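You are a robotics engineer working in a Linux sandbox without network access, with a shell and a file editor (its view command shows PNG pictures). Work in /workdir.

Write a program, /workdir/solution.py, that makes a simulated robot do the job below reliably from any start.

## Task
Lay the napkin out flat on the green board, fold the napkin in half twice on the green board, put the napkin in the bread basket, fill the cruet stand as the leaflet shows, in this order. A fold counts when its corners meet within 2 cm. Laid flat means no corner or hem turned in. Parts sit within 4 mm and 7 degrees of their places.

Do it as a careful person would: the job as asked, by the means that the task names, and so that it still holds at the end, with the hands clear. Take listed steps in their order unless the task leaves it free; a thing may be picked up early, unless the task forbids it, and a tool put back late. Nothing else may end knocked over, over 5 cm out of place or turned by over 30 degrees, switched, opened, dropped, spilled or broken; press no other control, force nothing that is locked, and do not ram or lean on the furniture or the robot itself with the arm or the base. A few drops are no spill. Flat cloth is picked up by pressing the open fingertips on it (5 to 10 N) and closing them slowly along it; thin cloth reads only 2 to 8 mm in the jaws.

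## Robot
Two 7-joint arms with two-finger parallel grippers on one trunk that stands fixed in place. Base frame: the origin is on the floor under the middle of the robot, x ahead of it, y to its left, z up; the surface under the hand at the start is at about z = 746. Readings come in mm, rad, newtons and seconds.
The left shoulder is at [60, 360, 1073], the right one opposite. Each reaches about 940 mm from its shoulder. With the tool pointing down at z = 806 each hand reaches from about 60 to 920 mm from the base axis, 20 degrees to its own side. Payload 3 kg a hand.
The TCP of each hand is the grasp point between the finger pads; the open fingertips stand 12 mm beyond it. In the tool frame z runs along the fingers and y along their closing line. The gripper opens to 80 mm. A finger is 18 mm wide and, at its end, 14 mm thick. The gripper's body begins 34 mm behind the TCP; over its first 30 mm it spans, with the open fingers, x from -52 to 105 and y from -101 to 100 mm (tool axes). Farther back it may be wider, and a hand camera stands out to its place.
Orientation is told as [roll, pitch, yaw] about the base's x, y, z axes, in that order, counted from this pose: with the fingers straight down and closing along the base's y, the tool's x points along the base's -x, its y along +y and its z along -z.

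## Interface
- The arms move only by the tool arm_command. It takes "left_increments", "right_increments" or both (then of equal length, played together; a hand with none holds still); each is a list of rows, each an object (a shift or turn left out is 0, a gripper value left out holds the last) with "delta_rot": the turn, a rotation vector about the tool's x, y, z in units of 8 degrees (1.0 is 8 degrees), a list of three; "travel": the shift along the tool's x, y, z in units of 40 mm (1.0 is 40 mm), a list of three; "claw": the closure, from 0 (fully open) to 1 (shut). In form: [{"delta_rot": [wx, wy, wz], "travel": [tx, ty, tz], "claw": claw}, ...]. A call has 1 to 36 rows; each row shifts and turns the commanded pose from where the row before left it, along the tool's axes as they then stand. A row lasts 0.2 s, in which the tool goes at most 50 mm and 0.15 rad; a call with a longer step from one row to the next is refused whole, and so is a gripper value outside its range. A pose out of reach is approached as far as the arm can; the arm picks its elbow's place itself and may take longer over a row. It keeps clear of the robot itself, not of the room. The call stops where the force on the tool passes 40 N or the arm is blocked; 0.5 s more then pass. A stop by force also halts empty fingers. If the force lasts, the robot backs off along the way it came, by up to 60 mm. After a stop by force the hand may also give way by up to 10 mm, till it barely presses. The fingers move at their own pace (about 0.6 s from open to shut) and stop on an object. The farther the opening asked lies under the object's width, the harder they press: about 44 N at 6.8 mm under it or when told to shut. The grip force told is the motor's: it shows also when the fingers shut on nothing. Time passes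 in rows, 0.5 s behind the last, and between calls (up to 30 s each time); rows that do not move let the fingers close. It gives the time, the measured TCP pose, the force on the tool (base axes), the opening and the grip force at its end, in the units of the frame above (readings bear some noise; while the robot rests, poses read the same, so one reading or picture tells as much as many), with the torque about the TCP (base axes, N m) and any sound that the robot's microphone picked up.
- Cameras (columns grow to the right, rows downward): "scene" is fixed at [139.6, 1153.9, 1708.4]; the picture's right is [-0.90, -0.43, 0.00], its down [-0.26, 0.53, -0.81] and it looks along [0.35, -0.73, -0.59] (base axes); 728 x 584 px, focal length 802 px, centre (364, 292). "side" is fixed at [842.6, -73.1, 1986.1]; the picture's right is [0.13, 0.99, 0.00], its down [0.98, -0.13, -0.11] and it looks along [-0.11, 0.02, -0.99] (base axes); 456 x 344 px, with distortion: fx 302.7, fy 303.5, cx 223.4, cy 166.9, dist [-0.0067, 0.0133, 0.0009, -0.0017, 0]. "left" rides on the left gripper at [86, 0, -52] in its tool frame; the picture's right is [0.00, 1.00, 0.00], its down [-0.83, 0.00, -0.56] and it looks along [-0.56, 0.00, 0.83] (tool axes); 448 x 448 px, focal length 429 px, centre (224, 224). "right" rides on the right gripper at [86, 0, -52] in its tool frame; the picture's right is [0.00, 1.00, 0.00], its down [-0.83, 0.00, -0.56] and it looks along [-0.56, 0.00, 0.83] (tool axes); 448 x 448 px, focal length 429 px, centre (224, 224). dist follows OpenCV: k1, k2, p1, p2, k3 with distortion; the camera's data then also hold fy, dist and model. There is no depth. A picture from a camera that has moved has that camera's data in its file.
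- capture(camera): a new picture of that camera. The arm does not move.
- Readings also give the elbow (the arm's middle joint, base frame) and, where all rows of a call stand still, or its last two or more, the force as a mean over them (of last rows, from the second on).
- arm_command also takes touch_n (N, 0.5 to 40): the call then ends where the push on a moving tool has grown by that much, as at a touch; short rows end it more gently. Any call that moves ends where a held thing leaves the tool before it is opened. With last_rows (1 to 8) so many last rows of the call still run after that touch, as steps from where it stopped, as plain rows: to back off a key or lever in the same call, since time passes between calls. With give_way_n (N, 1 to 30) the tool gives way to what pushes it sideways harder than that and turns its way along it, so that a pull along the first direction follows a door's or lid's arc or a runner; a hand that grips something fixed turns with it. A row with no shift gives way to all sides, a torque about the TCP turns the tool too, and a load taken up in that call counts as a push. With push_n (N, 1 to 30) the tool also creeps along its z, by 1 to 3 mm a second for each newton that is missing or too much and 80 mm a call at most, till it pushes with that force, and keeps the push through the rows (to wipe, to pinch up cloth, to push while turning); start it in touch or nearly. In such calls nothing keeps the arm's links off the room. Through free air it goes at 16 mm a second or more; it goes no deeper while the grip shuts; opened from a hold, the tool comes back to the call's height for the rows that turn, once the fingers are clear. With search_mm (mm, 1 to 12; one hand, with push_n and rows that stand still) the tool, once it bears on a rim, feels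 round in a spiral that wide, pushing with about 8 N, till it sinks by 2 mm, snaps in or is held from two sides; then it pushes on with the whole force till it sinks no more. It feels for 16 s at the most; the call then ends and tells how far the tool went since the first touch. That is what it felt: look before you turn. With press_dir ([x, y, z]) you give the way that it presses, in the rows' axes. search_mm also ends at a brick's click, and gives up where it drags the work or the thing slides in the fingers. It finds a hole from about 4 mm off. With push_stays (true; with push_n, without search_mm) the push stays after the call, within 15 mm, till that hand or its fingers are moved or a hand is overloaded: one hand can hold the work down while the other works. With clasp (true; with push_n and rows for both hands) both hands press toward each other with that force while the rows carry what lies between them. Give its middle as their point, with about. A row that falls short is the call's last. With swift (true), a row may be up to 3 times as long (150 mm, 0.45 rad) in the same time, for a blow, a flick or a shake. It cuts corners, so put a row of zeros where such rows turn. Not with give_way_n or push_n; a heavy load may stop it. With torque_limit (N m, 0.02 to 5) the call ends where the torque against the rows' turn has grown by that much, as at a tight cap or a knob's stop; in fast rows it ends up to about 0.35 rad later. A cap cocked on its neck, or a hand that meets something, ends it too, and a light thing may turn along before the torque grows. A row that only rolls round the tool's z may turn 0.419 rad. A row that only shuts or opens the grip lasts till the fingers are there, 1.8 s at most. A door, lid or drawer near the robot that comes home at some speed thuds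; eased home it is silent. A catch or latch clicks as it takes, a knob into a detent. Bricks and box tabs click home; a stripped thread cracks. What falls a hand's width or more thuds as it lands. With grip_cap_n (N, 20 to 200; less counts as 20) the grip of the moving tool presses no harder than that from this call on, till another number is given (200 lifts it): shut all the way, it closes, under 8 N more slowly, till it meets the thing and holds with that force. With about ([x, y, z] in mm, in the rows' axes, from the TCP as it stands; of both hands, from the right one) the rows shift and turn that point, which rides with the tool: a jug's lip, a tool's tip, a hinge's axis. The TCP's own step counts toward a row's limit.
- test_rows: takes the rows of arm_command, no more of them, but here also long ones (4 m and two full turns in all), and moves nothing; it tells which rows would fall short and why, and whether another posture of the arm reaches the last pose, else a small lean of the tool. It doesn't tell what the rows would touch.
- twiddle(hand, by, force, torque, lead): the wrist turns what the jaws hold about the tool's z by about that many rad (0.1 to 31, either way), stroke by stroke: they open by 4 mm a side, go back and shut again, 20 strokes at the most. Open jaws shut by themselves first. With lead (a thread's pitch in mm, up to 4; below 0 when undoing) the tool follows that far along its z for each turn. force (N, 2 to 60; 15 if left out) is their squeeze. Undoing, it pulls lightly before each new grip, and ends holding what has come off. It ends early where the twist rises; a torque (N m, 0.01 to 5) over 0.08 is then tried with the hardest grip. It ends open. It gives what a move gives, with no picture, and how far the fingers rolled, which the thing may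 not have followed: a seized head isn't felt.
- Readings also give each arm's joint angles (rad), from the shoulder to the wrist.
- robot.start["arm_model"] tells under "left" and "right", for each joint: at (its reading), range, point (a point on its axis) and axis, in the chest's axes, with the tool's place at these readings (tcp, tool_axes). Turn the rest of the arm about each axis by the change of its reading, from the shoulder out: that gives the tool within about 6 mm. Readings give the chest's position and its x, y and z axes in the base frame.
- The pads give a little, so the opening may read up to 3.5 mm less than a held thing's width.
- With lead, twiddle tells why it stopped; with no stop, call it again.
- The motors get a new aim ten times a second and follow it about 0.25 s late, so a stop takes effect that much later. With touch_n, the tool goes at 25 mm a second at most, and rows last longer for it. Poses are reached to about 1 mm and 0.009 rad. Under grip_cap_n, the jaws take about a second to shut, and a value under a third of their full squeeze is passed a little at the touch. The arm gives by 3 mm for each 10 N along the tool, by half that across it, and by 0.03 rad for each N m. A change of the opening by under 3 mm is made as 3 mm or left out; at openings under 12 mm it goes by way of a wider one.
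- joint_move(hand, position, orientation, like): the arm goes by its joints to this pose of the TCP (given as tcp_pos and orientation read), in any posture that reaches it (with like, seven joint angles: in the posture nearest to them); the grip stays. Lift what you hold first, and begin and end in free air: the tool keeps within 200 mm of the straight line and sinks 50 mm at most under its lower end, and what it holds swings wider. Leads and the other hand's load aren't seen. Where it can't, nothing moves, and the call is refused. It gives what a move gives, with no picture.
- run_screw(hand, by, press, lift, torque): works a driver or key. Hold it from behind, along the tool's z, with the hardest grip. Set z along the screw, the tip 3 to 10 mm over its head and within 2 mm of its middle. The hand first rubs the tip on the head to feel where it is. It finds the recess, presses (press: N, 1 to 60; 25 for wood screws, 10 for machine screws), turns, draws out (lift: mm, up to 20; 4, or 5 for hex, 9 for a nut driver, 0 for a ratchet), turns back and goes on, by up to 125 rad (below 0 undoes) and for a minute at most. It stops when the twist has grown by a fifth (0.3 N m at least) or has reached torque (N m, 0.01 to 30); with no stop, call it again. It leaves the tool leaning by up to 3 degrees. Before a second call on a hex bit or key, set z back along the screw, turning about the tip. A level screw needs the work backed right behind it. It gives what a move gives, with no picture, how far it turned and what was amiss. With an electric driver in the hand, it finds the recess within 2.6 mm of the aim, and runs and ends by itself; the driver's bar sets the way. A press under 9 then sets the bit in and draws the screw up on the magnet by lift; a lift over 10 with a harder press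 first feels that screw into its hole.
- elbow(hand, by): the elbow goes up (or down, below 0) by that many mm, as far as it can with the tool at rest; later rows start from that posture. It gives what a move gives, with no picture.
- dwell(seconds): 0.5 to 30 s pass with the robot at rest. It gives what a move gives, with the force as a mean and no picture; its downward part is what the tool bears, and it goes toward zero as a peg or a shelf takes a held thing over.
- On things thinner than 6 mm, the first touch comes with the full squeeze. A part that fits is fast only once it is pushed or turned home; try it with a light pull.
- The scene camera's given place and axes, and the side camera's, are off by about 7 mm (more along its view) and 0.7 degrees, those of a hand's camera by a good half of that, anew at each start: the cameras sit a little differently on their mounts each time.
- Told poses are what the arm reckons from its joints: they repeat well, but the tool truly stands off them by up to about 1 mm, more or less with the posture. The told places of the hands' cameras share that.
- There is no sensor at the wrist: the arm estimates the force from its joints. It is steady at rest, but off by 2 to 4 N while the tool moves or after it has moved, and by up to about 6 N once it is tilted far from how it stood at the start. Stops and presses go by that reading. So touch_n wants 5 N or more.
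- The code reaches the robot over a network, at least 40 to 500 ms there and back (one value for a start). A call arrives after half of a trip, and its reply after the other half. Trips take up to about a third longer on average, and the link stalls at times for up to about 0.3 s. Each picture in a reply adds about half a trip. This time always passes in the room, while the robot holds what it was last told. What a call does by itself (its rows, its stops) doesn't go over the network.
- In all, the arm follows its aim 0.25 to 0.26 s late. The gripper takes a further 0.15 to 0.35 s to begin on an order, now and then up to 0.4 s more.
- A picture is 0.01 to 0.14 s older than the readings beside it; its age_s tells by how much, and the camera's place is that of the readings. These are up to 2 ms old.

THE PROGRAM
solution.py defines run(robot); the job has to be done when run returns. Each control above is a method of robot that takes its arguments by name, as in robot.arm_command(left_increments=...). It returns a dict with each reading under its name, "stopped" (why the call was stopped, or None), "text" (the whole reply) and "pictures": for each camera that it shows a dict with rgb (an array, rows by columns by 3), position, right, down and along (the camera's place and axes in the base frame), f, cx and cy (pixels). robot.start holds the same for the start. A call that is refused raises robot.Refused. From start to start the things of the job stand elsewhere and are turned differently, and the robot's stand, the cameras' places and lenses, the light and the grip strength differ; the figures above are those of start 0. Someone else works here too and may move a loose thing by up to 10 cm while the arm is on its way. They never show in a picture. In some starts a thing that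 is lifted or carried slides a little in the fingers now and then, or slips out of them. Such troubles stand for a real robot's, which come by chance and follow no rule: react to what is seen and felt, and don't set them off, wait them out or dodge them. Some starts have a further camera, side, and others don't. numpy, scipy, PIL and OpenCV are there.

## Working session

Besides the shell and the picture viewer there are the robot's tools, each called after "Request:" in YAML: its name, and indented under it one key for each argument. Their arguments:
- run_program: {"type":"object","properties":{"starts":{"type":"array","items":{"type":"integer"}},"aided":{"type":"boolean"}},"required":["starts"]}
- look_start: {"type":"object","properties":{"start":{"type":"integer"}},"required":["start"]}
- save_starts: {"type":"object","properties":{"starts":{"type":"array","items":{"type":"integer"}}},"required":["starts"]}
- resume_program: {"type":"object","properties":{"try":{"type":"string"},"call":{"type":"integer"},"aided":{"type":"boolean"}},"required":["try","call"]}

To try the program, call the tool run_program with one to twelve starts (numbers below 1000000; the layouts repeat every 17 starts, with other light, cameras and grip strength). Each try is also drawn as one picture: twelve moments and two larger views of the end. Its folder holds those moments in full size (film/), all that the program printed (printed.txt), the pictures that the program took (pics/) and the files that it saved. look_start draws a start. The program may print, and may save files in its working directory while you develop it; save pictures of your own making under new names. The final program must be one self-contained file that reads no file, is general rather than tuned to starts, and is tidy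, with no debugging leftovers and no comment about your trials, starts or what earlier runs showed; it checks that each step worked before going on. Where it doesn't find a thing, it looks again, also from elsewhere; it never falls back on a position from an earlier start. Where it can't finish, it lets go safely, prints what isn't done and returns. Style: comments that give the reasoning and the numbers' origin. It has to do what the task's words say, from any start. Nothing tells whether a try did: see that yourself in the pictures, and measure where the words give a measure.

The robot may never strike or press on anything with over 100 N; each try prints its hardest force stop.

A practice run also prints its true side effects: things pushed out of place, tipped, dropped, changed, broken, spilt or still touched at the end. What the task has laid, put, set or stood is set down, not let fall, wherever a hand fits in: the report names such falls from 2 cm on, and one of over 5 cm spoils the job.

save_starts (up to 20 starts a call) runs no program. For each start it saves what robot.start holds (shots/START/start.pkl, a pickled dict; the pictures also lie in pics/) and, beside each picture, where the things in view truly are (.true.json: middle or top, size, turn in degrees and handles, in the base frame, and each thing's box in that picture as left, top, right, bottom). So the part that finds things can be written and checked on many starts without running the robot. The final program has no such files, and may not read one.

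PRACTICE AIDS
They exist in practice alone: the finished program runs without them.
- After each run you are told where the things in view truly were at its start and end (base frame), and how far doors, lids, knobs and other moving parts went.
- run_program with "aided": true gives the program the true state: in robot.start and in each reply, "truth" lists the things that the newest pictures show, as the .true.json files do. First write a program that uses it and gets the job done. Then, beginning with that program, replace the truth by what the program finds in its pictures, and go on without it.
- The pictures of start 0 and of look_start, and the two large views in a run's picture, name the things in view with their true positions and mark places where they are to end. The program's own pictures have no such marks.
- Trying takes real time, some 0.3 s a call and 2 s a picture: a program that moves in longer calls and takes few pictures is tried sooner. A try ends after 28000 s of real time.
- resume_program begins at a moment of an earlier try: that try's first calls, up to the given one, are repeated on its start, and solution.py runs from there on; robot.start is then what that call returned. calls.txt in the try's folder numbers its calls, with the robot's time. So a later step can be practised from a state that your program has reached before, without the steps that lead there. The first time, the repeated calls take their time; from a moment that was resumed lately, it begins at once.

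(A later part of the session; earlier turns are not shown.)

```bash
cd /workdir; cat src/e_survey.py src/f_napkin.py
```

```text
# ----------------------------------------------------------------------------- board, table and cameras

BOARD_HALF = np.array([205.0, 210.0])       # the board measures 410 by 420 mm
BASKET_Z = TABLE_Z + 5                      # the floor of the bread basket


def enclosing_block(xy, top):
    """The smallest rectangle round some points, with its first axis the one nearer to the base's x."""
    centre, _, angle = cv2.minAreaRect(np.asarray(xy, np.float32))
    block = Block(centre, wrap(angle, 90), (0, 0), top)
    block.half = np.abs(block.local(xy)).max(0)
    return block


def find_basket(view):
    """The bread basket, 245 mm square and 40 mm high, is much browner than the table. None if it is not in full view."""
    plan = Plan(view, view.locate(view.centre, TABLE_Z), 300, TABLE_Z + 38)
    smooth = cv2.blur(plan.rgb, (3, 3))
    logs = np.log(np.maximum(smooth, 0) + 12)
    brown = logs[..., 0] - logs[..., 2]
    table = np.percentile(brown[plan.seen & ~is_green(smooth)], 35)
    mask = (brown > table + 0.25) & (pinkness(smooth) < 0.1) & plan.seen
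    mask = largest(opened(ndimage.binary_fill_holes(closed(opened(mask, 2), 3)), 8))
    if mask.sum() < 200 ** 2:
        return None
    box = enclosing_block(plan.xy[mask], TABLE_Z + 42)
    return Basket(box.centre, box.yaw, box.half, box.top) if np.abs(box.half - 122).max() < 12 else None


def board_in(views, around, half):
    """The rectangle round the largest green patch that the views show together, or None."""
    plans = [Plan(view, around, half, BOARD_Z) for view in views]
    green = np.any([is_green(cv2.blur(plan.rgb, (5, 5))) & plan.seen for plan in plans], 0)
    green = largest(opened(closed(green, 3), 28))
    return enclosing_block(plans[0].xy[green], BOARD_Z) if green.sum() > 150 ** 2 else None


def board_edges(view, board):
    """Pixels where the green ends, searched across the four sides of the expected board."""
    offsets = np.arange(-16, 16.1, 0.5)
    found = []
    for axis, sign in itertools.product((0, 1), (1, -1)):
        local = np.zeros((60, len(offsets), 2))
        local[..., 1 - axis] = np.linspace(-0.94, 0.94, 60)[:, None] * board.half[1 - axis]
        local[..., axis] = sign * (board.half[axis] + offsets)
        points = on_level(board.world(local), BOARD_Z)
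        colours = view.colours(points)
        for line, colour, shown in zip(points, colours, view.shows(points).all(1)):
            green = ndimage.uniform_filter1d(colour[:, 1] - colour[:, 0], 3)
            inside, beyond = np.median(green[:10]), np.median(green[-10:])
            if shown and is_green(colour[:10].mean(0)) and -0.02 < redness(colour[-10:].mean(0)) < 0.2:
                last = np.nonzero(green > (inside + beyond) / 2)[0][-1]
                if last < len(green) - 1:
                    part = (green[last] - (inside + beyond) / 2) / (green[last] - green[last + 1])
                    found.append((*view.project(line[last] + part * (line[last + 1] - line[last])), axis, sign))
    return np.reshape(found, (-1, 4))


def calibrate(views, board):
    """Fit the board and both cameras' mounts to the board's edges, seen by each hand from several sides."""
    def unpack(x):
        return {"left": x[:6], "right": x[6:12]}, Block(x[12:14], x[14], x[15:17], BOARD_Z)

    def beyond(x):
        mounts, block = unpack(x)
        parts = []
        for (hand, view), points in zip(views, edges):
            view.correct(mounts[hand])
            axis, sign = points[:, 2].astype(int), points[:, 3]
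            # The outline is the board's rounded top edge, or its foot where the camera sees that side.
            parts.append(np.minimum(*[sign * block.local(view.locate(points[:, :2], z))[np.arange(len(axis)), axis]
                                      for z in (BOARD_Z - 1, TABLE_Z + 1)]) - block.half[axis])
        return np.concatenate(parts)

    def misfit(x):
        # The mounts are off by some 3 mm (more along the view) and 0.3 degrees. The 50 or so points of an edge
        # share the arm's error of about 0.7 mm, so together they count as one measurement. The board's size
        # tells how far away the cameras are, unless it is plainly another board.
        size = x[15:17] - BOARD_HALF
        return np.r_[x[:12] / np.tile([3, 3, 7, 0.3, 0.3, 0.3], 2), weights * beyond(x) / 0.7 / math.sqrt(50),
                     size / 0.5 * (np.abs(board.half - BOARD_HALF).max() < 8)]

    x = np.r_[np.zeros(12), board.centre, board.yaw, board.half]
    for spread in (10, 3, 2):
        edges = [board_edges(view, unpack(x)[1]) for _, view in views]
        weights = 1 / (1 + (beyond(x) / spread) ** 2)
        x = optimize.least_squares(misfit, x, x_scale="jac").x
    errors = np.abs(beyond(x))
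    if len(errors) < 400 or np.median(errors) > 1.5:
        raise GiveUp("the board's edges do not fit a rectangle")
    return unpack(x)


class Worker(Planner):
    """The arms with their cameras, and what they have found out about the table."""

    def __init__(self, robot):
        super().__init__(robot)
        self.mounts = {hand: np.zeros(6) for hand in HANDS}
        self.board = self.basket = None
        self.table_edge = -BOARD_HALF[0] - 40      # along the board's first axis

    def surface(self, xy):
        if self.basket and self.basket.covers(xy):
            return BASKET_Z
        return BOARD_Z if self.board.covers(xy) else TABLE_Z

    def picture(self, hand):
        """The hand camera's view, without what the other arm covers."""
        view = View(self.robot.capture(camera=hand)["pictures"][hand], self.mounts[hand], self.width(hand))
        other = other_hand(hand)
        body, wrist = hand_points(self.at(other), BODY), wrist_centres(other, self.at(other))
        ball = box_points((-60, 60), (-60, 60), (-60, 60), 120)
        for solid in (body[BODY[:, 2] > -125], np.vstack([body[BODY[:, 2] <= -125], wrist + ball]),
                      np.vstack([wrist + ball, self.now[other + "_elbow"] + ball])):
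            view.hide(solid)
        return view

    def look(self, hand, target, distance, yaw, slant=0.0):
        """A picture of a point, from as near to the wished side as the arm gets. Empty hands only."""
        wishes = sorted(itertools.product((0, 20, -20, 45, -45, 90, -90), (0, 8, 16, 24, -8, -16), (1, 0.9, 1.15)),
                        key=lambda w: abs(w[0]) / 3 + abs(w[1]) + 100 * abs(w[2] - 1))
        poses = np.array([camera_pose(target, distance * far, yaw + turn, slant + more) for turn, more, far in wishes])
        poses = poses[reach_left(hand, poses) > 15]
        for p in poses[self.clearance(poses, 80) > 20][:4]:
            if not self.go({hand: p}, 80) or self.clearance(self.at(hand), 80) > 20 > norm(self.at(hand)[:3] - p[:3]) / 3:
                return self.picture(hand)
        raise GiveUp(f"the {hand} hand finds no place to look from")

    def overview(self):
        """The whole board from straight above; yaw 180 holds the camera out beyond the hand."""
        self.go({"left": REST["left"]})
        return self.look("right", on_level(self.board.world((-15, 0)), BOARD_Z), 500, 180)

    def find_board(self):
        """Roughly from the first pictures, then from above, searching the table if need be."""
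        self.obstacles = [Block((700, 0), 0, (450, 900), 900)]
        views = [View(picture, opening=80 if name in HANDS else None) for name, picture in self.robot.start["pictures"].items()]
        guess = board_in(views, (600, 0), 550)
        self.go({"left": REST["left"]})
        for spot in ([guess.centre] if guess else []) + [(600, 0), (600, 300), (600, -300)]:
            for _ in range(3):
                guess = board_in([self.look("right", on_level(spot, BOARD_Z) - [15, 0, 0], 520, 180)], spot, 400)
                if guess is None:
                    break
                if norm(guess.centre - spot) < 25:
                    return guess
                spot = guess.centre
        raise GiveUp("no green board is to be seen")

    def survey(self):
        self.board = self.find_board()
        self.keep_to_board()
        views = []
        for hand, side in (("right", 1), ("left", -1)):
            for local, distance, yaw, slant in (((-15, 0), 500, 180, 0), ((0, 0), 480, 100, 15), ((0, 0), 520, 15, 25),
                                                ((-165, -165), 240, 45, 15), ((-165, -165), 240, 150, 0)):
                with contextlib.suppress(GiveUp):
                    views.append((hand, self.look(hand, on_level(self.board.world(local), BOARD_Z), distance, yaw * side, slant)))
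            self.go({hand: REST[hand]})
        self.mounts, self.board = calibrate(views, self.board)
        self.keep_to_board()

    def keep_to_board(self):
        """Until they are found, bottles (140 mm) may stand anywhere left of the board, and low things right of it."""
        board = self.board
        self.obstacles = [Block(board.world((0, board.half[1] + 400)), board.yaw, (600, 400), TABLE_Z + 145), Leaflet(board),
                          self.basket or Block(board.world((0, -board.half[1] - 400)), board.yaw, (600, 400), TABLE_Z + 70)]

    def locate_basket(self):
        spots = [self.basket.centre] if self.basket else []
        for spot in [*spots, *self.board.world([(250, -360), (150, -360), (250, -260), (250, -450), (0, -360), (100, 0)])]:
            with contextlib.suppress(GiveUp):
                if basket := find_basket(self.look("right", on_level(spot, TABLE_Z + 20), 500, 170)):
                    debug("basket", basket.centre, basket.yaw, basket.half)
                    self.basket = basket
                    return self.keep_to_board()
        raise GiveUp("the bread basket is not to be seen")

    def feel_table_edge(self):
        """Touch the table's front with the shut fingers; the outer one stands 14 mm before the TCP."""
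        def spot(u, z):
            return pose(self.board.world((u, -60)), z, self.board.yaw + 90)
        for start in (self.table_edge - 34, self.table_edge - 70):
            if self.go({"right": spot(start, TABLE_Z + 50)}, 0) or self.move({"right": spot(start, TABLE_Z + 2)}, 5, touch_n=8):
                self.move({"right": spot(start, TABLE_Z + 50)}, 15)
                continue
            touched = self.move({"right": spot(-self.board.half[0] - 20, TABLE_Z + 2)}, 3, touch_n=6)
            edge = self.board.local(self.at("right"))[0] + 14
            debug("edge", edge, self.force("right"), touched)
            self.move({"right": [spot(edge - 24, TABLE_Z + 2), spot(edge - 24, TABLE_Z + 60)]}, 15)
            if touched:
                self.table_edge = edge
                return
        raise GiveUp("the table's front edge is not to be felt")


# ----------------------------------------------------------------------------- seeing the napkin

SIDE = 334.0            # the napkin is a square of 22 checks ...
CHECK = 14.7
HEM_STRIPE = 5.0        # ... and a narrow stripe along each hem: red on one hem, white on the opposite one
TRUE_CORNER = 0.6       # corners of the napkin score 0.65 to 0.9, the ends of folds mostly under 0.55


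class Corner:
    """A tip of the cloth's outline with the two hems that leave it.

    `score` tells how much it looks like one of the napkin's own corners, `red` how many of its hems end in red."""

    def __init__(self, tip, hems, score=0.0, red=None):
        self.tip, self.hems, self.score, self.red = tip, hems, score, red
        self.inward = unit(hems[0] + hems[1])

    def neighbour_of(self, other):
        return self.red is not None and other.red is not None and abs(self.red - other.red) == 1


class Napkin:
    """The cloth as one picture from above shows it."""

    def __init__(self, view, board):
        self.plan = plan = Plan(view, view.locate(view.centre, BOARD_Z), 360, BOARD_Z + 1)
        self.pink = cv2.GaussianBlur(pinkness(plan.rgb), (0, 0), 0.8)
        on_board = board.covers(plan.xy, -4)
        # Left of the board stand red bottles. White checks are closed over where they look like the table.
        allowed = plan.seen & (board.local(plan.xy)[..., 1] < board.half[1] + 5)
        coloured = opened((self.pink > 0.14) & allowed, 1)
        plain = on_board & (self.pink > -0.25) & allowed
        cloth = opened(np.where(on_board, closed(plain, 2), closed(coloured | plain, 11)), 3)
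        labels, count = ndimage.label(cloth)
        reds = np.bincount(labels[cloth & (self.pink > 0.5)], minlength=count + 1)
        self.mask = ndimage.binary_fill_holes(labels == np.argmax(reds)) & (reds.max() > 300)
        self.area = float(self.mask.sum())
        self.in_view = ndimage.distance_transform_edt(plan.seen)
        self.cut = plan.xy[self.mask & (self.in_view < 4)]      # where the view ends before the cloth does
        if self.area:
            contour = max(cv2.findContours(self.mask.astype(np.uint8), cv2.RETR_EXTERNAL, cv2.CHAIN_APPROX_NONE)[0], key=len)
            self.outline = contour[:, 0] + plan.origin
            self.box = enclosing_block(self.outline, BOARD_Z)

    def tips(self):
        """The places where the outline turns sharply outward."""
        line = self.outline
        arms = [np.roll(line, k, 0) - line for k in (24, -24)]
        turn = np.degrees(np.arctan2(arms[0][:, 0] * arms[1][:, 1] - arms[0][:, 1] * arms[1][:, 0], (arms[0] * arms[1]).sum(1))) % 360
        turn = ndimage.gaussian_filter1d(turn, 2, mode="wrap")
        sharp = (turn == ndimage.minimum_filter1d(turn, 31, mode="wrap")) & (turn < 150)
        sharp &= self.plan.at(self.in_view, line) > 16
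        return [Corner(line[i], (unit(arms[0][i]), unit(arms[1][i]))) for i in np.nonzero(sharp)[0]]

    def quad(self):
        """Where lines fitted to the outline's four sides meet: far left, near left, near right and far right."""
        local, lines = self.box.local(self.outline) / self.box.half, []
        for axis, sign in ((1, 1), (0, -1), (1, -1), (0, 1)):
            side = self.outline[(sign * local[:, axis] > 0.6) & (np.abs(local[:, 1 - axis]) < 0.75)]
            if len(side) < 40:
                return self.box.corners()
            dx, dy, x, y = cv2.fitLine(side.astype(np.float32), cv2.DIST_HUBER, 0, 0.01, 0.01).ravel()
            lines.append((-dy, dx, y * dx - x * dy))
        lines = np.array(lines, float)
        return np.array([np.linalg.lstsq(lines[[i - 1, i], :2], lines[[i - 1, i], 2], rcond=None)[0] for i in range(4)])

    def quad_tips(self):
        """For a napkin that lies almost open: the outline's points nearest to the quad's corners."""
        ends = self.quad
        tips = [self.outline[np.argmin(np.linalg.norm(self.outline - end, axis=1))] for end in ends]
        return [Corner(tips[i], (unit(ends[i - 1] - ends[i]), unit(ends[i - 3] - ends[i]))) for i in range(4)]

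    def fit_corner(self, near):
        """Lay the checks of a corner, and the bare ground beside it, over a tip in all likely ways."""
        ticks = np.arange(-9.0, 48, 2.4)
        along = np.stack(np.meshgrid(ticks, ticks), -1).reshape(-1, 2)
        along = along[along.sum(1) < 72]
        inside = (along > 0).all(1)
        kinds = list(itertools.product((True, False), repeat=2))
        # Each hem's stripes run beside it, so they change along the other hem.
        odd = np.floor((along[:, ::-1] - HEM_STRIPE) / CHECK) % 2 == 1
        patterns = np.array([np.choose((odd == kind).sum(1), (0.05, 0.25, 1.0)) * inside for kind in kinds])
        patterns -= patterns.mean(1, keepdims=True)
        patterns /= np.linalg.norm(patterns, axis=1, keepdims=True)
        red, sides = np.clip(self.pink, 0, 0.9), np.where(inside, 0.5 / inside.sum(), -0.5 / (~inside).sum())
        tip, angles = near.tip, bearing(near.inward) + np.array([-45, 45])
        for shift, turn in ((3.0, 9.0), (1.5, 4.0), (0.7, 2.0)):
            tips = tip + shift * np.array(list(itertools.product(range(-4, 5), repeat=2)))
            pairs = angles + turn * np.array(list(itertools.product(range(-2, 3), repeat=2)))
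            hems = np.array([[heading(a), heading(b)] for a, b in pairs])
            pixels = np.clip((tips[:, None, None] + along @ hems - self.plan.origin).round().astype(int), 0, len(red) - 1)
            values = red[pixels[..., 1], pixels[..., 0]]
            values -= values.mean(-1, keepdims=True)
            match = values @ patterns.T / (np.linalg.norm(values, axis=-1, keepdims=True) + 0.1)
            outline = 2 * self.mask[pixels[..., 1], pixels[..., 0]] @ sides
            square = 1 - ((pairs[:, 1] - pairs[:, 0] - 90) / 60) ** 2
            scores = match * (np.maximum(outline, 0) * square)[..., None]
            i, j, k = np.unravel_index(np.argmax(scores), scores.shape)
            tip, angles = tips[i], pairs[j]
        if scores[i, j, k] < TRUE_CORNER or self.gap_to_outline(tip) > 9:
            return Corner(near.tip, near.hems, min(scores[i, j, k], TRUE_CORNER - 0.02))
        return Corner(tip, tuple(hems[j]), scores[i, j, k], sum(kinds[k]))

    def gap_to_outline(self, points):
        return np.linalg.norm(np.asarray(points)[..., None, :] - self.outline, axis=-1).min(-1)

    def sides(self):
        """The lengths of the quad's left, near, right and far side."""
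        return np.linalg.norm(self.quad - np.roll(self.quad, -1, 0), axis=1)

    def dents(self):
        """How far the outline stays from each of the quad's corners, and from its sides at the worst place."""
        along = np.linspace(self.quad, np.roll(self.quad, 1, 0), 12)[2:-2]
        return self.gap_to_outline(self.quad), self.gap_to_outline(along).max()

    def unevenness(self):
        """The worst local stretch of the checks inside the quad. A flap that lies on top breaks their even run."""
        along = np.stack(np.meshgrid(*[np.arange(7, side - 7, 2.0) for side in (self.sides()[::2].mean(), self.sides()[1::2].mean())]))
        s, t = (along / (along.max((1, 2), keepdims=True) + 8))[..., None]
        a, b, c, d = self.quad
        values = self.plan.at(self.pink, (a + (b - a) * s) * (1 - t) + (d + (c - d) * s) * t)
        values -= ndimage.gaussian_filter(values, 8)
        waves = ndimage.gaussian_filter(values * np.exp(-1j * math.pi / CHECK * along), (0, 5, 5), mode="constant")[:, 4:-4, 4:-4]
        slips = [np.angle(shifted / waves[:, 1:, 1:]) for shifted in (waves[:, :-1, 1:], waves[:, 1:, :-1])]
        return float(np.hypot(*slips).max()) / 2 * CHECK / math.pi

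    def lies_open(self):
        """No hem is turned in, which would shorten two sides by at least a check."""
        return self.area > 0.94 * SIDE ** 2 and self.sides().min() > SIDE - 11 and self.dents()[1] < 12

    def hem_joins(self, a, b):
        """Whether the outline runs straight from one corner to the other, for about the length of a hem."""
        return (0.75 * SIDE < norm(a.tip - b.tip) < 1.05 * SIDE and
                self.gap_to_outline(np.linspace(a.tip, b.tip, 12)).max() < 28)

    def corners(self):
        found = []
        tips = self.quad_tips() if self.area > 0.75 * SIDE ** 2 and len(self.cut) < 200 else self.tips()
        for corner in sorted(map(self.fit_corner, tips), key=lambda c: -c.score):
            if all(norm(corner.tip - other.tip) > 15 for other in found):
                found.append(corner)
        return found
```

```bash
cd /workdir; cat src/g_handle.py src/h_spread.py
```

```text
# ----------------------------------------------------------------------------- handling the napkin

PINCH_OPENING = 46.0    # a shorter span of flat cloth does not buckle: the fingers just slide over it
PINCH_OVERLAP = 15.0    # the outer fingertip (14 mm thick) stands wholly on the cloth
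FINGERTIP = 13.5        # the TCP's height when the fingertips rest on one layer


def backed(p, distance):
    """The pose drawn back along its own fingers."""
    return p - np.r_[axes(p)[:, 2] * distance, 0, 0, 0]


def reaching(hand, p):
    """The pose, leaning as far as it takes to bring the wrist neither too far from the shoulder nor too near."""
    p = p.copy()
    while -999 < reach_left(hand, p) < 15 and norm(p[4:]) < 60:
        away = p[:2] - SHOULDER[hand][:2]
        p[4:] += 3 * unit(away) * (1 if norm(away) > 450 else -1)
    return p


def by_tip(xy, z, yaw, lean, way, opening):
    """The pose that has the end of one finger's pad at a point, with the other finger toward `way`."""
    p = pose((0, 0), 0, yaw, lean)
    _, across, along = axes(p).T
    p[:3] = np.r_[xy, z] + across * np.sign(across[:2] @ way) * opening / 2 - along * 12
    return p


class Pinch:
    """Where and how a hand takes a corner: `inward` points from the outer finger to the inner one."""

    def __init__(self, corner, p, inward, opening, cost):
        self.corner, self.pose, self.inward, self.opening, self.cost = corner, p, inward, opening, cost

    def lifted(self):
        """The pose once the jaws have shut toward the inner finger and the corner is off the table."""
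        return self.pose + np.r_[self.inward * self.opening / 2, 25, 0, 0, 0]

    def yaw_for(self, diagonal, turn=0.0):
        """The yaw that points the corner's diagonal along a bearing, once the cloth as a whole has turned."""
        return self.pose[3] + turn + wrap(diagonal - bearing(self.corner.inward) - turn)


class Cloth:
    """Seeing the napkin, taking it, letting it go, smoothing it and sliding it."""

    def __init__(self, worker):
        self.worker, self.board = worker, worker.board
        self.missed = []                                # the poses of the pinches that have just failed
        self.place = self.board.world((-80, -350))      # where to look for the napkin first

    def see(self):
        """The napkin from above, by a free hand. It is searched for if it is not where it was left."""
        worker = self.worker
        hand = "left" if "right" in worker.held else "right"
        if not worker.held:
            worker.go({"left": REST["left"]})
        for spot in [self.place, *self.board.world([(0, 0), (-80, -350), (200, -360), (-200, -100), (200, 0)])]:
            napkin = None
            with contextlib.suppress(GiveUp):
                for _ in range(3):
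                    # The fingers cover the picture's near corners, so the napkin is kept toward its far side.
                    napkin = Napkin(worker.look(hand, on_level(spot - (70, 0), BOARD_Z), 550, -180 * OUTWARD[hand]), self.board)
                    snap(napkin)
                    if napkin.area:
                        self.place = (napkin.outline.min(0) + napkin.outline.max(0)) / 2
                    if worker.held or not len(napkin.cut):
                        break
                    spot = self.place + 35 * unit(napkin.cut.mean(0) - self.place) * (norm(self.place - spot) < 45)
            if napkin and napkin.area:
                return napkin
            if worker.held:
                self.let_go(list(worker.held))
                return self.see()
        raise GiveUp("the napkin is not to be seen")

    def feasible(self, hand, poses, opening):
        """Within reach, clear of the room, and not so far across that the forearm would bar the other arm."""
        good = (reach_left(hand, poses) > 10) & (poses[:, 1] * OUTWARD[hand] > -230)
        if good.any():
            good[good] = self.worker.clearance(poses[good], opening) > 6
        return good

    def uneven(self, xy, inward, opening):
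        """The cost of a place where the two fingertips do not stand on one level."""
        tips = [xy + inward * (opening / 2 + reach) for reach in (0, 12)] + [xy - inward * (opening / 2 + 12)]
        if min(self.board.local(tip)[0] for tip in tips) < self.worker.table_edge + 3:
            return math.inf
        return 80 * (len({self.worker.surface(tip) for tip in tips}) > 1)

    def pinches(self, hand, corner):
        """All ways to pinch a corner, the best first: upright and along its diagonal. After a miss, open wider."""
        found, opening = [], PINCH_OPENING + 10 * any(norm(p[:2] - corner.tip) < 70 for p in self.missed)
        for slant, overlap in [(0, PINCH_OVERLAP / 2)] + [(slant, PINCH_OVERLAP) for slant in (0, 15, -15, 30, -30, 45, -45)]:
            inward = heading(bearing(corner.inward) + slant)
            edge = corner.tip + heading(bearing(inward) - 90) * 20 * slant / 45
            xy = edge + inward * (overlap + opening / 2)
            cost = 0.5 * abs(slant) + 2 * (PINCH_OVERLAP - overlap) + self.uneven(xy, inward, opening)
            cost += sum(25 * (norm(p[:2] - xy) < 30) + 40 * (norm(p[:2] - xy) < 3) for p in self.missed)
            for half_turns, lean in itertools.product((-2, -1, 0, 1), (0, 8, -8, 16, -16, 24, -24, 32, -32)):
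                yaw = wrap(bearing(inward) - 90, 180) + 180 * half_turns
                p = pose(xy, self.worker.surface(xy) + FINGERTIP + abs(lean) / 12, yaw, heading(yaw) * lean)
                found.append(Pinch(corner, p, inward, opening, cost + 1.5 * abs(lean)))
        good = self.feasible(hand, np.array([f.pose for f in found]), opening) & [f.cost < math.inf for f in found]
        return sorted(itertools.compress(found, good), key=lambda f: f.cost)

    def nearest_pose(self, hand, xy, z, yaw):
        """The cost and the pose at a point that comes nearest to upright with the wanted yaw."""
        leans = [(0, 0)] + [heading(a) * k for k in (11, 22, 33) for a in range(0, 360, 45)]
        for turns in ((0, 12, -12, 25, -25), (40, -40, 60, -60), (90, -90, 130, -130, 180, -180)):
            found = [(0.5 * abs(turn) + norm(lean), pose(xy, z, yaw + turn, lean)) for turn in turns for lean in leans]
            good = self.feasible(hand, np.array([p for _, p in found]), PINCH_OPENING)
            if good.any():
                return min(itertools.compress(found, good), key=lambda f: f[0])
        return math.inf, None

    def press_on(self, poses, opening):
        """Set the fingertips on the cloth and let them settle evenly. A strong push would overshoot on its way in."""
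        worker = self.worker
        stopped = (worker.go({h: backed(p, 60) for h, p in poses.items()}, opening) or
                   worker.move({h: backed(p, 3) for h, p in poses.items()}, 15) or
                   worker.grip(poses, [opening] * 9, push_n=6, give_way_n=1, grip_cap_n=20))
        if stopped:
            debug("press stopped", stopped[:70], poses)
            self.back_off(poses)
        return not stopped

    def back_off(self, hands):
        self.worker.move({h: backed(self.worker.aim[h], 55) for h in hands}, 20)

    def take(self, pinches, one_layer):
        """Close the pressed fingertips along the cloth. The tools follow, so that the inner fingers stay put."""
        worker, rows = self.worker, {}
        if self.press_on({h: p.pose for h, p in pinches.items()}, max(p.opening for p in pinches.values())):
            for hand, pinch in pinches.items():
                follow = (axes(pinch.pose).T @ np.r_[pinch.inward, 0] * pinch.opening / 2 / 12 / 40).tolist()
                closing = [{"claw": 1 - w / 80, "travel": follow} for w in np.linspace(pinch.opening, 0, 13)[1:]]
                rows[hand] = [{}] * 2 + closing + [{"claw": 1.0}] * 2
            worker.send(rows, push_n=11)
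            for hand in pinches:
                worker.resync(hand)
            worker.held.update(pinches)
            debug("take", max(p.opening for p in pinches.values()), 11, {h: (p.corner.tip, p.corner.score, p.pose, worker.width(h)) for h, p in pinches.items()})
            self.carry([{h: raised(worker.aim[h], 25) for h in pinches}], 12)
            if len(worker.held) == 2 and one_layer:
                # One layer reads up to 2.6 mm in the jaws.
                self.release([hand for hand in pinches if worker.width(hand) > 2.75])
        self.missed += [p.pose for hand, p in pinches.items() if hand not in worker.held]

    def play(self, stations, step=30.0, **options):
        """Carry the cloth through a list of poses if that way is clear."""
        clear = self.worker.passable({h: [station[h] for station in stations] for h in stations[0]}, 0)
        if not clear:
            debug("play no clear way", stations)
        return clear and self.carry(stations, step, **options)

    def carry(self, stations, step, **options):
        """Move the holding hands through a list of poses. False if one was stopped or has lost the cloth."""
        worker = self.worker
        stopped = worker.move({h: [station[h] for station in stations] for h in stations[0]}, step, **options)
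        lost = [hand for hand in worker.held if not 0.5 < worker.width(hand) < 25]
        for hand in lost:
            del worker.held[hand]
        if stopped or lost:
            debug("play", str(stopped)[:60], lost, {h: worker.at(h) for h in stations[0]})
        return not stopped and not lost

    def release(self, hands):
        """Set the fingertips down and open them so that the outer finger strokes the corner out again."""
        worker, rows, level = self.worker, {}, True
        if not hands:
            return
        worker.move({h: raised(worker.aim[h], BOARD_Z + FINGERTIP + 3 - worker.aim[h][2]) for h in hands}, 15)
        for hand in hands:
            pinch, p = worker.held.pop(hand), worker.aim[hand]
            inward = rotation(p[3] - pinch.pose[3]) @ pinch.inward
            level &= self.uneven(p[:2] - inward * pinch.opening / 2, inward, pinch.opening) == 0
            follow = (axes(p).T @ np.r_[-inward, 0] * pinch.opening / 2 / 8 / 40).tolist()
            opening = [{"claw": 1 - w / 80, "travel": follow} for w in np.linspace(0, pinch.opening, 9)[1:]]
            rows[hand] = [{"claw": 1.0}] * 3 + opening + [{}] * 2
        # Across the board's edge a pressed fingertip would catch.
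        worker.send(rows, **({"push_n": 4} if level else {}))
        for hand in hands:
            worker.resync(hand)
        self.back_off(hands)

    def let_go(self, hands):
        """Set the cloth down anyhow: straight below the hands if that is on the board, or else near its middle."""
        worker = self.worker
        if not hands:
            return
        below = all(self.board.covers(worker.aim[h][:2], -30) for h in hands)
        down = {h: reaching(h, pose(worker.aim[h][:2] if below else self.board.world((-60, OUTWARD[h] * 125 * (len(hands) - 1) - 50)),
                                    BOARD_Z + FINGERTIP + 12, worker.aim[h][3])) for h in hands}
        if worker.route(down, PINCH_OPENING) is None:
            down = {h: raised(worker.aim[h], min(0.0, BOARD_Z + 50 - worker.aim[h][2])) for h in hands}
        worker.go(down, step=25)
        worker.grip(hands, [10, 20, 30, 40, 40])
        for hand in hands:
            del worker.held[hand]
        self.place = np.mean([worker.aim[h][:2] for h in hands], 0)
        worker.move({h: reaching(h, raised(worker.aim[h], 60)) for h in hands}, 20)

    def smooth(self, corner):
        """Turn a curled corner out. Tilted, the inner finger holds the cloth while the outer one opens over the flap."""
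        worker, plans = self.worker, []
        for hand, half_turns, lean, slant in itertools.product(HANDS, (-1, 0, 1), (0, 10, -10, 20, -20), (0, 12, -12, 24, -24)):
            out = heading(bearing(-corner.inward) + slant)
            heel, yaw = corner.tip - out * 44, wrap(bearing(out) - 90, 180) + 180 * half_turns
            path = np.array([by_tip(heel, worker.surface(heel) + high + abs(lean) / 7, yaw, out * tilt + heading(yaw) * lean, out, opening + 28)
                             for high, tilt, opening in ((40, 14, 6), (6, 14, 6), (-0.5, 14, 6), (-0.5, 7, 22), (-0.5, 4, 28), (0, -3, 28))])
            if self.uneven(heel + out * 28, -out, 28) == 0 and self.feasible(hand, path, 28).all():
                plans.append((2 * abs(lean) + abs(slant) + abs(yaw + 45 * OUTWARD[hand]) / 10 + 10 * (hand == "left"), hand, path))
        debug("smooth", corner.tip, len(plans), plans and min(plan[0] for plan in plans))
        if plans:
            _, hand, path = min(plans, key=lambda plan: plan[0])
            if not (worker.go({hand: path[0]}, 6) or worker.move({hand: path[1]}, 12) or
                    worker.move({hand: path[2:]}, 3.5, [6, 6, 22, 28, 28])):
                worker.wait(0.5)
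            self.back_off([hand])

    def slide(self, spots, pivot, goal, turn):
        """Press on the cloth at a spot for each hand and drag it, so that `pivot` comes to `goal` and it turns round that."""
        worker, tracks = self.worker, {}
        if len(spots) == 2:
            # Two hands press with shut fingers and keep their cameras away from each other.
            line = wrap(bearing(spots["left"] - spots["right"]) - 90) + 90
            opening, yaws = 0, {"left": [line - 180], "right": [line]}
        else:
            opening, yaws = 80, {"right": [45 - turn / 2 + more for more in (0, 45, -45, 90, -90, 135)]}
        middle = np.mean(list(spots.values()), 0)
        for hand, spot in spots.items():
            for yaw in yaws[hand]:
                # Where one hand is behind the other, both lean apart to make room for their wrists.
                track = np.array([pose(pivot + (goal - pivot) * part + rotation(turn * part) @ (spot - pivot), BOARD_Z + FINGERTIP + 1,
                                       yaw + turn * part, rotation(turn * part) @ unit(middle - spot) * (10, 0)) for part in np.linspace(0, 1, 10)])
                if hand not in tracks and self.feasible(hand, track, opening).all():
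                    tracks[hand] = track
        debug("slide", pivot, goal, turn, list(tracks))
        if len(tracks) < len(spots) or not self.press_on({h: track[0] for h, track in tracks.items()}, opening):
            return False
        stopped = worker.move({h: track[1:] - track[0] + worker.aim[h] for h, track in tracks.items()}, 12, push_n=8)
        self.back_off(spots)
        self.place = goal + rotation(turn) @ (self.place - pivot)
        return not stopped


# ----------------------------------------------------------------------------- laying the napkin flat

GRIP_SPAN = SIDE - math.sqrt(2) * (PINCH_OPENING + PINCH_OVERLAP)   # between hands that hold the ends of a hem
ROUNDS = 40
CURLED, TURNED_IN = 11.0, 18.0      # how far a corner's outline stays back: up to 7 mm when flat, 22 mm standing upright


class Spreader(Cloth):
    """Hung from two neighbouring corners and dragged down over the board, the napkin lies flat.

    Hung from one point, its lowest tip is a corner. Hung from two opposite corners, it shows the others."""

    def trail(self, hand):
        """Let the cloth hang from one hand, draw it out across the board and keep hold of it."""
        worker, side, length = self.worker, OUTWARD[hand], math.sqrt(2) * SIDE - 25
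        yaw = worker.held[hand].yaw_for(self.board.yaw - 90 * side, worker.aim[hand][3] - worker.held[hand].pose[3])
        ends = []
        for u, v in itertools.product((-100, -50, 0), (120,) if hand == "left" else (-380, -330)):
            cost, p = self.nearest_pose(hand, self.board.world((u, v)), BOARD_Z + 30, yaw)
            cramped = max(0.0, 430 - norm(self.board.world((u, v)) - SHOULDER[hand][:2]))
            ends.append((cost + cramped / 2 + u / 10 + v / 10, u, v, p))
        _, u, v, last = min(ends, key=lambda end: end[0])
        if last is None:
            return self.let_go([hand])
        worker.go({other_hand(hand): REST[other_hand(hand)]})
        back = heading(self.board.yaw - 90 * side) * (1 if hand == "left" else (130 - v) / 520)
        stations = [reaching(hand, pose(self.place, BOARD_Z + length - 100, (worker.aim[hand][3] + last[3]) / 2))]
        back *= next((part for part in (1, 0.85, 0.7, 0.55) if
                      norm(reaching(hand, pose(last[:2] + back * 520 * part, BOARD_Z + length + 25, last[3]))[4:]) < 45), 0.4)
        stations += [reaching(hand, pose(last[:2] + back * far, BOARD_Z + high, last[3]))
                     for far, high in ((520, length + 25), (470, length - 25), (320, length - 120), (160, 160), (50, 50))]
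        debug("trail", hand, last)
        if self.play([{hand: p} for p in stations + [last]]):
            self.place = last[:2] + unit(back) * 250
            worker.lift_elbow(hand)
        elif hand in worker.held:
            self.let_go([hand])

    def ends(self, pinches, places, span, cloth_side):
        """Cost and poses at the end of a drag that leaves the cloth beyond the hands (1) or before them (-1)."""
        turn = wrap(self.board.yaw + 90 - bearing(places["left"] - places["right"]))
        cost, poses, cloth_side = 0.0, {}, 1 if span > SIDE else cloth_side
        for hand, pinch in pinches.items():
            side, grown_by = OUTWARD[hand], places.get(hand + " turned", 0.0)
            diagonal = self.board.yaw - side * (90 if span > SIDE else 90 - 45 * cloth_side)
            xy = self.board.world((-135 if cloth_side > 0 else 115, side * span / 2 - max(15, span / 2 - 105)))
            more, poses[hand] = self.nearest_pose(hand, xy, BOARD_Z + FINGERTIP + 5, pinch.yaw_for(diagonal, turn + grown_by))
            cost += more
        return cost if cost < math.inf and gap_between_arms(poses["left"], poses["right"]) > 5 else math.inf, poses

    def natural_side(self, pinches):
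        """The side on which the cloth must lie if the corners are to stay face up, judged by those that still lie."""
        worker = self.worker
        left, right = (worker.aim[h][:2] if h in worker.held else pinches[h].corner.tip for h in HANDS)
        lies = np.mean([p.corner.inward for h, p in pinches.items() if h not in worker.held], 0)
        return 1 if lies @ heading(bearing(left - right) - 90) > -0.3 else -1

    def plan_pair(self, corners):
        """The cost and the best pinches for two corners, given by hand. A hand that holds one keeps it."""
        worker = self.worker
        options = {h: [worker.held[h]] if h in worker.held else self.pinches(h, corners[h])[:10] for h in HANDS}
        places = {h: worker.aim[h][:2] if h in worker.held else corners[h].tip for h in HANDS}
        if abs(wrap(bearing(places["left"] - places["right"]) - 90)) > 115:
            return math.inf, None
        places.update({h + " turned": worker.aim[h][3] - worker.held[h].pose[3] for h in worker.held})
        plans = []
        for pair in sorted(itertools.product(options["left"], options["right"]), key=lambda pair: pair[0].cost + pair[1].cost):
            pinches = dict(zip(HANDS, pair))
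            start = {h: worker.aim[h] if h in worker.held else p.lifted() for h, p in pinches.items()}
            if len(plans) < 8 and gap_between_arms(*start.values()) > 10:
                side = self.natural_side(pinches)
                cost, last = self.ends(pinches, places, max(GRIP_SPAN, norm(start["left"][:2] - start["right"][:2])), side)
                plans.append((cost + pair[0].cost + pair[1].cost, pinches, start, last))
        for cost, pinches, start, last in sorted(plans, key=lambda plan: plan[0]):
            if cost < math.inf and worker.passable({h: [s[h] for s in self.swing(start, last)] for h in HANDS}, 0, start):
                return cost, pinches
        return math.inf, None

    def swing(self, start, last):
        """Stations that lift the cloth over the board, square to it, without drawing the hands apart."""
        span, line = norm(start["left"][:2] - start["right"][:2]), bearing(start["left"] - start["right"])
        slack = np.clip(span - GRIP_SPAN + 10, 0, 30)
        stations = []
        for part in np.linspace(0, 1, 7)[1:]:
            middle = (start["left"][:2] + start["right"][:2]) / 2 * (1 - part) + self.board.world((0, -30)) * part
            half = (span - slack * math.sqrt(part)) / 2 * heading(line + wrap(self.board.yaw + 90 - line) * part)
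            stations.append({h: reaching(h, pose(middle + OUTWARD[h] * half, p[2] + (BOARD_Z + 330 - p[2]) * math.sqrt(part),
                                                 p[3] + (last[h][3] - p[3]) * part, p[4:] * (1 - part))) for h, p in start.items()})
        return stations

    def stretch(self):
        """Draw the hands apart till the cloth between them is taut. Returns their distance."""
        worker, across = self.worker, heading(self.board.yaw + 90)
        for tries in range(4):
            span = norm(worker.at("left")[:2] - worker.at("right")[:2])
            pull = (worker.force("right") - worker.force("left"))[:2] @ across
            debug("span", span, pull, [worker.width(h) for h in HANDS])
            if len(worker.held) < 2 or span > 450 or tries and pull > 3.5:
                break
            self.play([{h: worker.aim[h] + np.r_[across * OUTWARD[h] * (460 - span) / 2, 0, 0, 0, 0] for h in HANDS}], 2.5, touch_n=5)
        return norm(worker.at("left")[:2] - worker.at("right")[:2])

    def spread(self, cloth_side):
        """Lift the cloth in both hands, feel how far apart they can go and drag it down. Returns that distance."""
        worker, board = self.worker, self.board
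        across, ahead = heading(board.yaw + 90), heading(board.yaw)
        pinches = dict(worker.held)
        places = {h: worker.aim[h][:2] for h in HANDS}
        places.update({h + " turned": worker.aim[h][3] - pinches[h].pose[3] for h in HANDS})
        cost, last = self.ends(pinches, places, max(norm(places["left"] - places["right"]), GRIP_SPAN), cloth_side)
        if cost == math.inf or not self.play(self.swing(worker.aim, last)):
            return None
        self.place = board.world((0, -30))
        for hand in HANDS:
            worker.lift_elbow(hand)
        span = self.stretch() - 10
        cost, last = self.ends(pinches, places, span, cloth_side)
        if len(worker.held) < 2 or cost == math.inf:
            return None
        cloth_side = 1 if span > SIDE else cloth_side
        stations = [{h: worker.aim[h] - np.r_[across * OUTWARD[h] * 5, 0, 0, 0, 0] for h in HANDS}]
        # The lower hem touches the board while the hands already move along it, so that it is drawn out and not tucked under.
        for u, high in ((185, 325), (160, 275), (70, 215), (-45, 60), (-100, 14)):
            stations.append({h: reaching(h, np.r_[p[:2] + ahead * (u * cloth_side - board.local(p)[0]), p[2] + high, p[3], p[4:] * (high < 20)])
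                             for h, p in last.items()})
        debug("lay", cloth_side, last)
        if not self.play(stations + [last], 25):
            return None
        self.place = (last["left"][:2] + last["right"][:2]) / 2 + ahead * cloth_side * (90 if span > SIDE else 125)
        return span

    def choose(self, napkin, trailed):
        """What to take next: two corners that are likely to be neighbours, or else the best single one."""
        worker, corners = self.worker, napkin.corners
        if worker.held:
            (holder, pinch), = worker.held.items()
            hand = other_hand(holder)

            def worth(corner):
                far = norm(corner.tip - worker.aim[holder][:2])
                fits = corner.neighbour_of(pinch.corner) if pinch.corner.red is not None else corner.red is not None
                return 500 * corner.score + 200 if (fits or not trailed) and 200 < far < SIDE else far
            for corner in sorted(corners, key=worth, reverse=True):
                _, pinches = self.plan_pair({hand: corner})
                if pinches:
                    return {hand: pinches[hand]}
            return None
        pairs = []
        for a, b in itertools.permutations(corners, 2):
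            joined = napkin.hem_joins(a, b) and (max(a.score, b.score) > TRUE_CORNER or napkin.area > 0.75 * SIDE ** 2)
            if joined or a.neighbour_of(b) and norm(a.tip - b.tip) < 1.05 * SIDE:
                cost, pinches = self.plan_pair({"left": a, "right": b})
                pairs.append((cost - 250 * (a.score + b.score) - 40 * joined, pinches))
        cost, pinches = min(pairs, key=lambda pair: pair[0], default=(0, None))
        if pinches:
            return pinches
        singles = []
        for corner, hand in itertools.product(corners, HANDS):
            for pinch in self.pinches(hand, corner)[:4]:
                yaw = pinch.yaw_for(-90 * OUTWARD[hand])
                cost = pinch.cost + abs(yaw + 45 * OUTWARD[hand]) / 5 - 300 * corner.score + 60 * (hand == "left")
                singles.append((cost, {hand: pinch}))
        return min(singles, key=lambda single: single[0], default=(0, None))[1]

    def open_further(self, napkin, trailed):
        """One more step toward flat. Returns whether the cloth now trails from one hand."""
        worker, before = self.worker, list(self.worker.held)
        pinches = self.choose(napkin, trailed) if len(self.missed) < 3 or not before else None
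        if pinches:
            side = self.natural_side(pinches | worker.held) if len(pinches | worker.held) == 2 else 1
            self.take(pinches, one_layer=not trailed and len(self.missed) < 3)
            if len(worker.held) < 2 and (before or len(pinches) == 2 or not worker.held):
                return trailed and bool(worker.held)
        elif trailed or not before:
            self.missed = []
            self.let_go(before)
            return False
        self.missed = []
        if len(worker.held) == 2:
            span = self.spread(side)
            if span:
                # Opposite corners leave a triangle: one hand keeps hold while the other goes for its tip.
                self.release(["right"] if span > SIDE else HANDS)
                for hand in worker.held:
                    worker.lift_elbow(hand)
                return False
            if len(worker.held) == 2:
                self.let_go(HANDS)
        for hand in list(worker.held):
            self.trail(hand)
        return bool(worker.held)

    def lay_flat(self):
        """Open the napkin, turn curled corners out and see that all of it lies on the board."""
        worker, board, trailed, smoothed = self.worker, self.board, False, 0
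        for _ in range(ROUNDS):
            napkin = self.see()
            snap(napkin, napkin.corners)
            debug("t", worker.now["time"], "area", napkin.area / SIDE ** 2, list(worker.held), [(c.score, c.red) for c in napkin.corners[:4]],
                  (napkin.sides(), napkin.dents()) if napkin.area > 0.8 * SIDE ** 2 else "")
            if not worker.held and napkin.lies_open():
                dents, middle, goal = napkin.dents()[0], napkin.quad.mean(0), board.world((-10, -20))
                if (not board.covers(napkin.quad, 2).all() or board.local(middle)[1] > 0) and norm(goal - middle) > 12:
                    self.slide({"right": middle + unit(goal - middle) * 70}, middle, goal, board.yaw - napkin.box.yaw)
                    continue
                if dents.max() > (CURLED, 14, math.inf)[smoothed]:
                    for corner in itertools.compress(napkin.quad_tips(), dents > CURLED):
                        self.smooth(corner)
                    smoothed += 1
                    continue
                if dents.max() < TURNED_IN and board.covers(napkin.quad, 8).all():
                    return napkin
            trailed, smoothed = self.open_further(napkin, trailed), 0
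        self.let_go(list(worker.held))
        raise GiveUp("the napkin does not lie flat")
```

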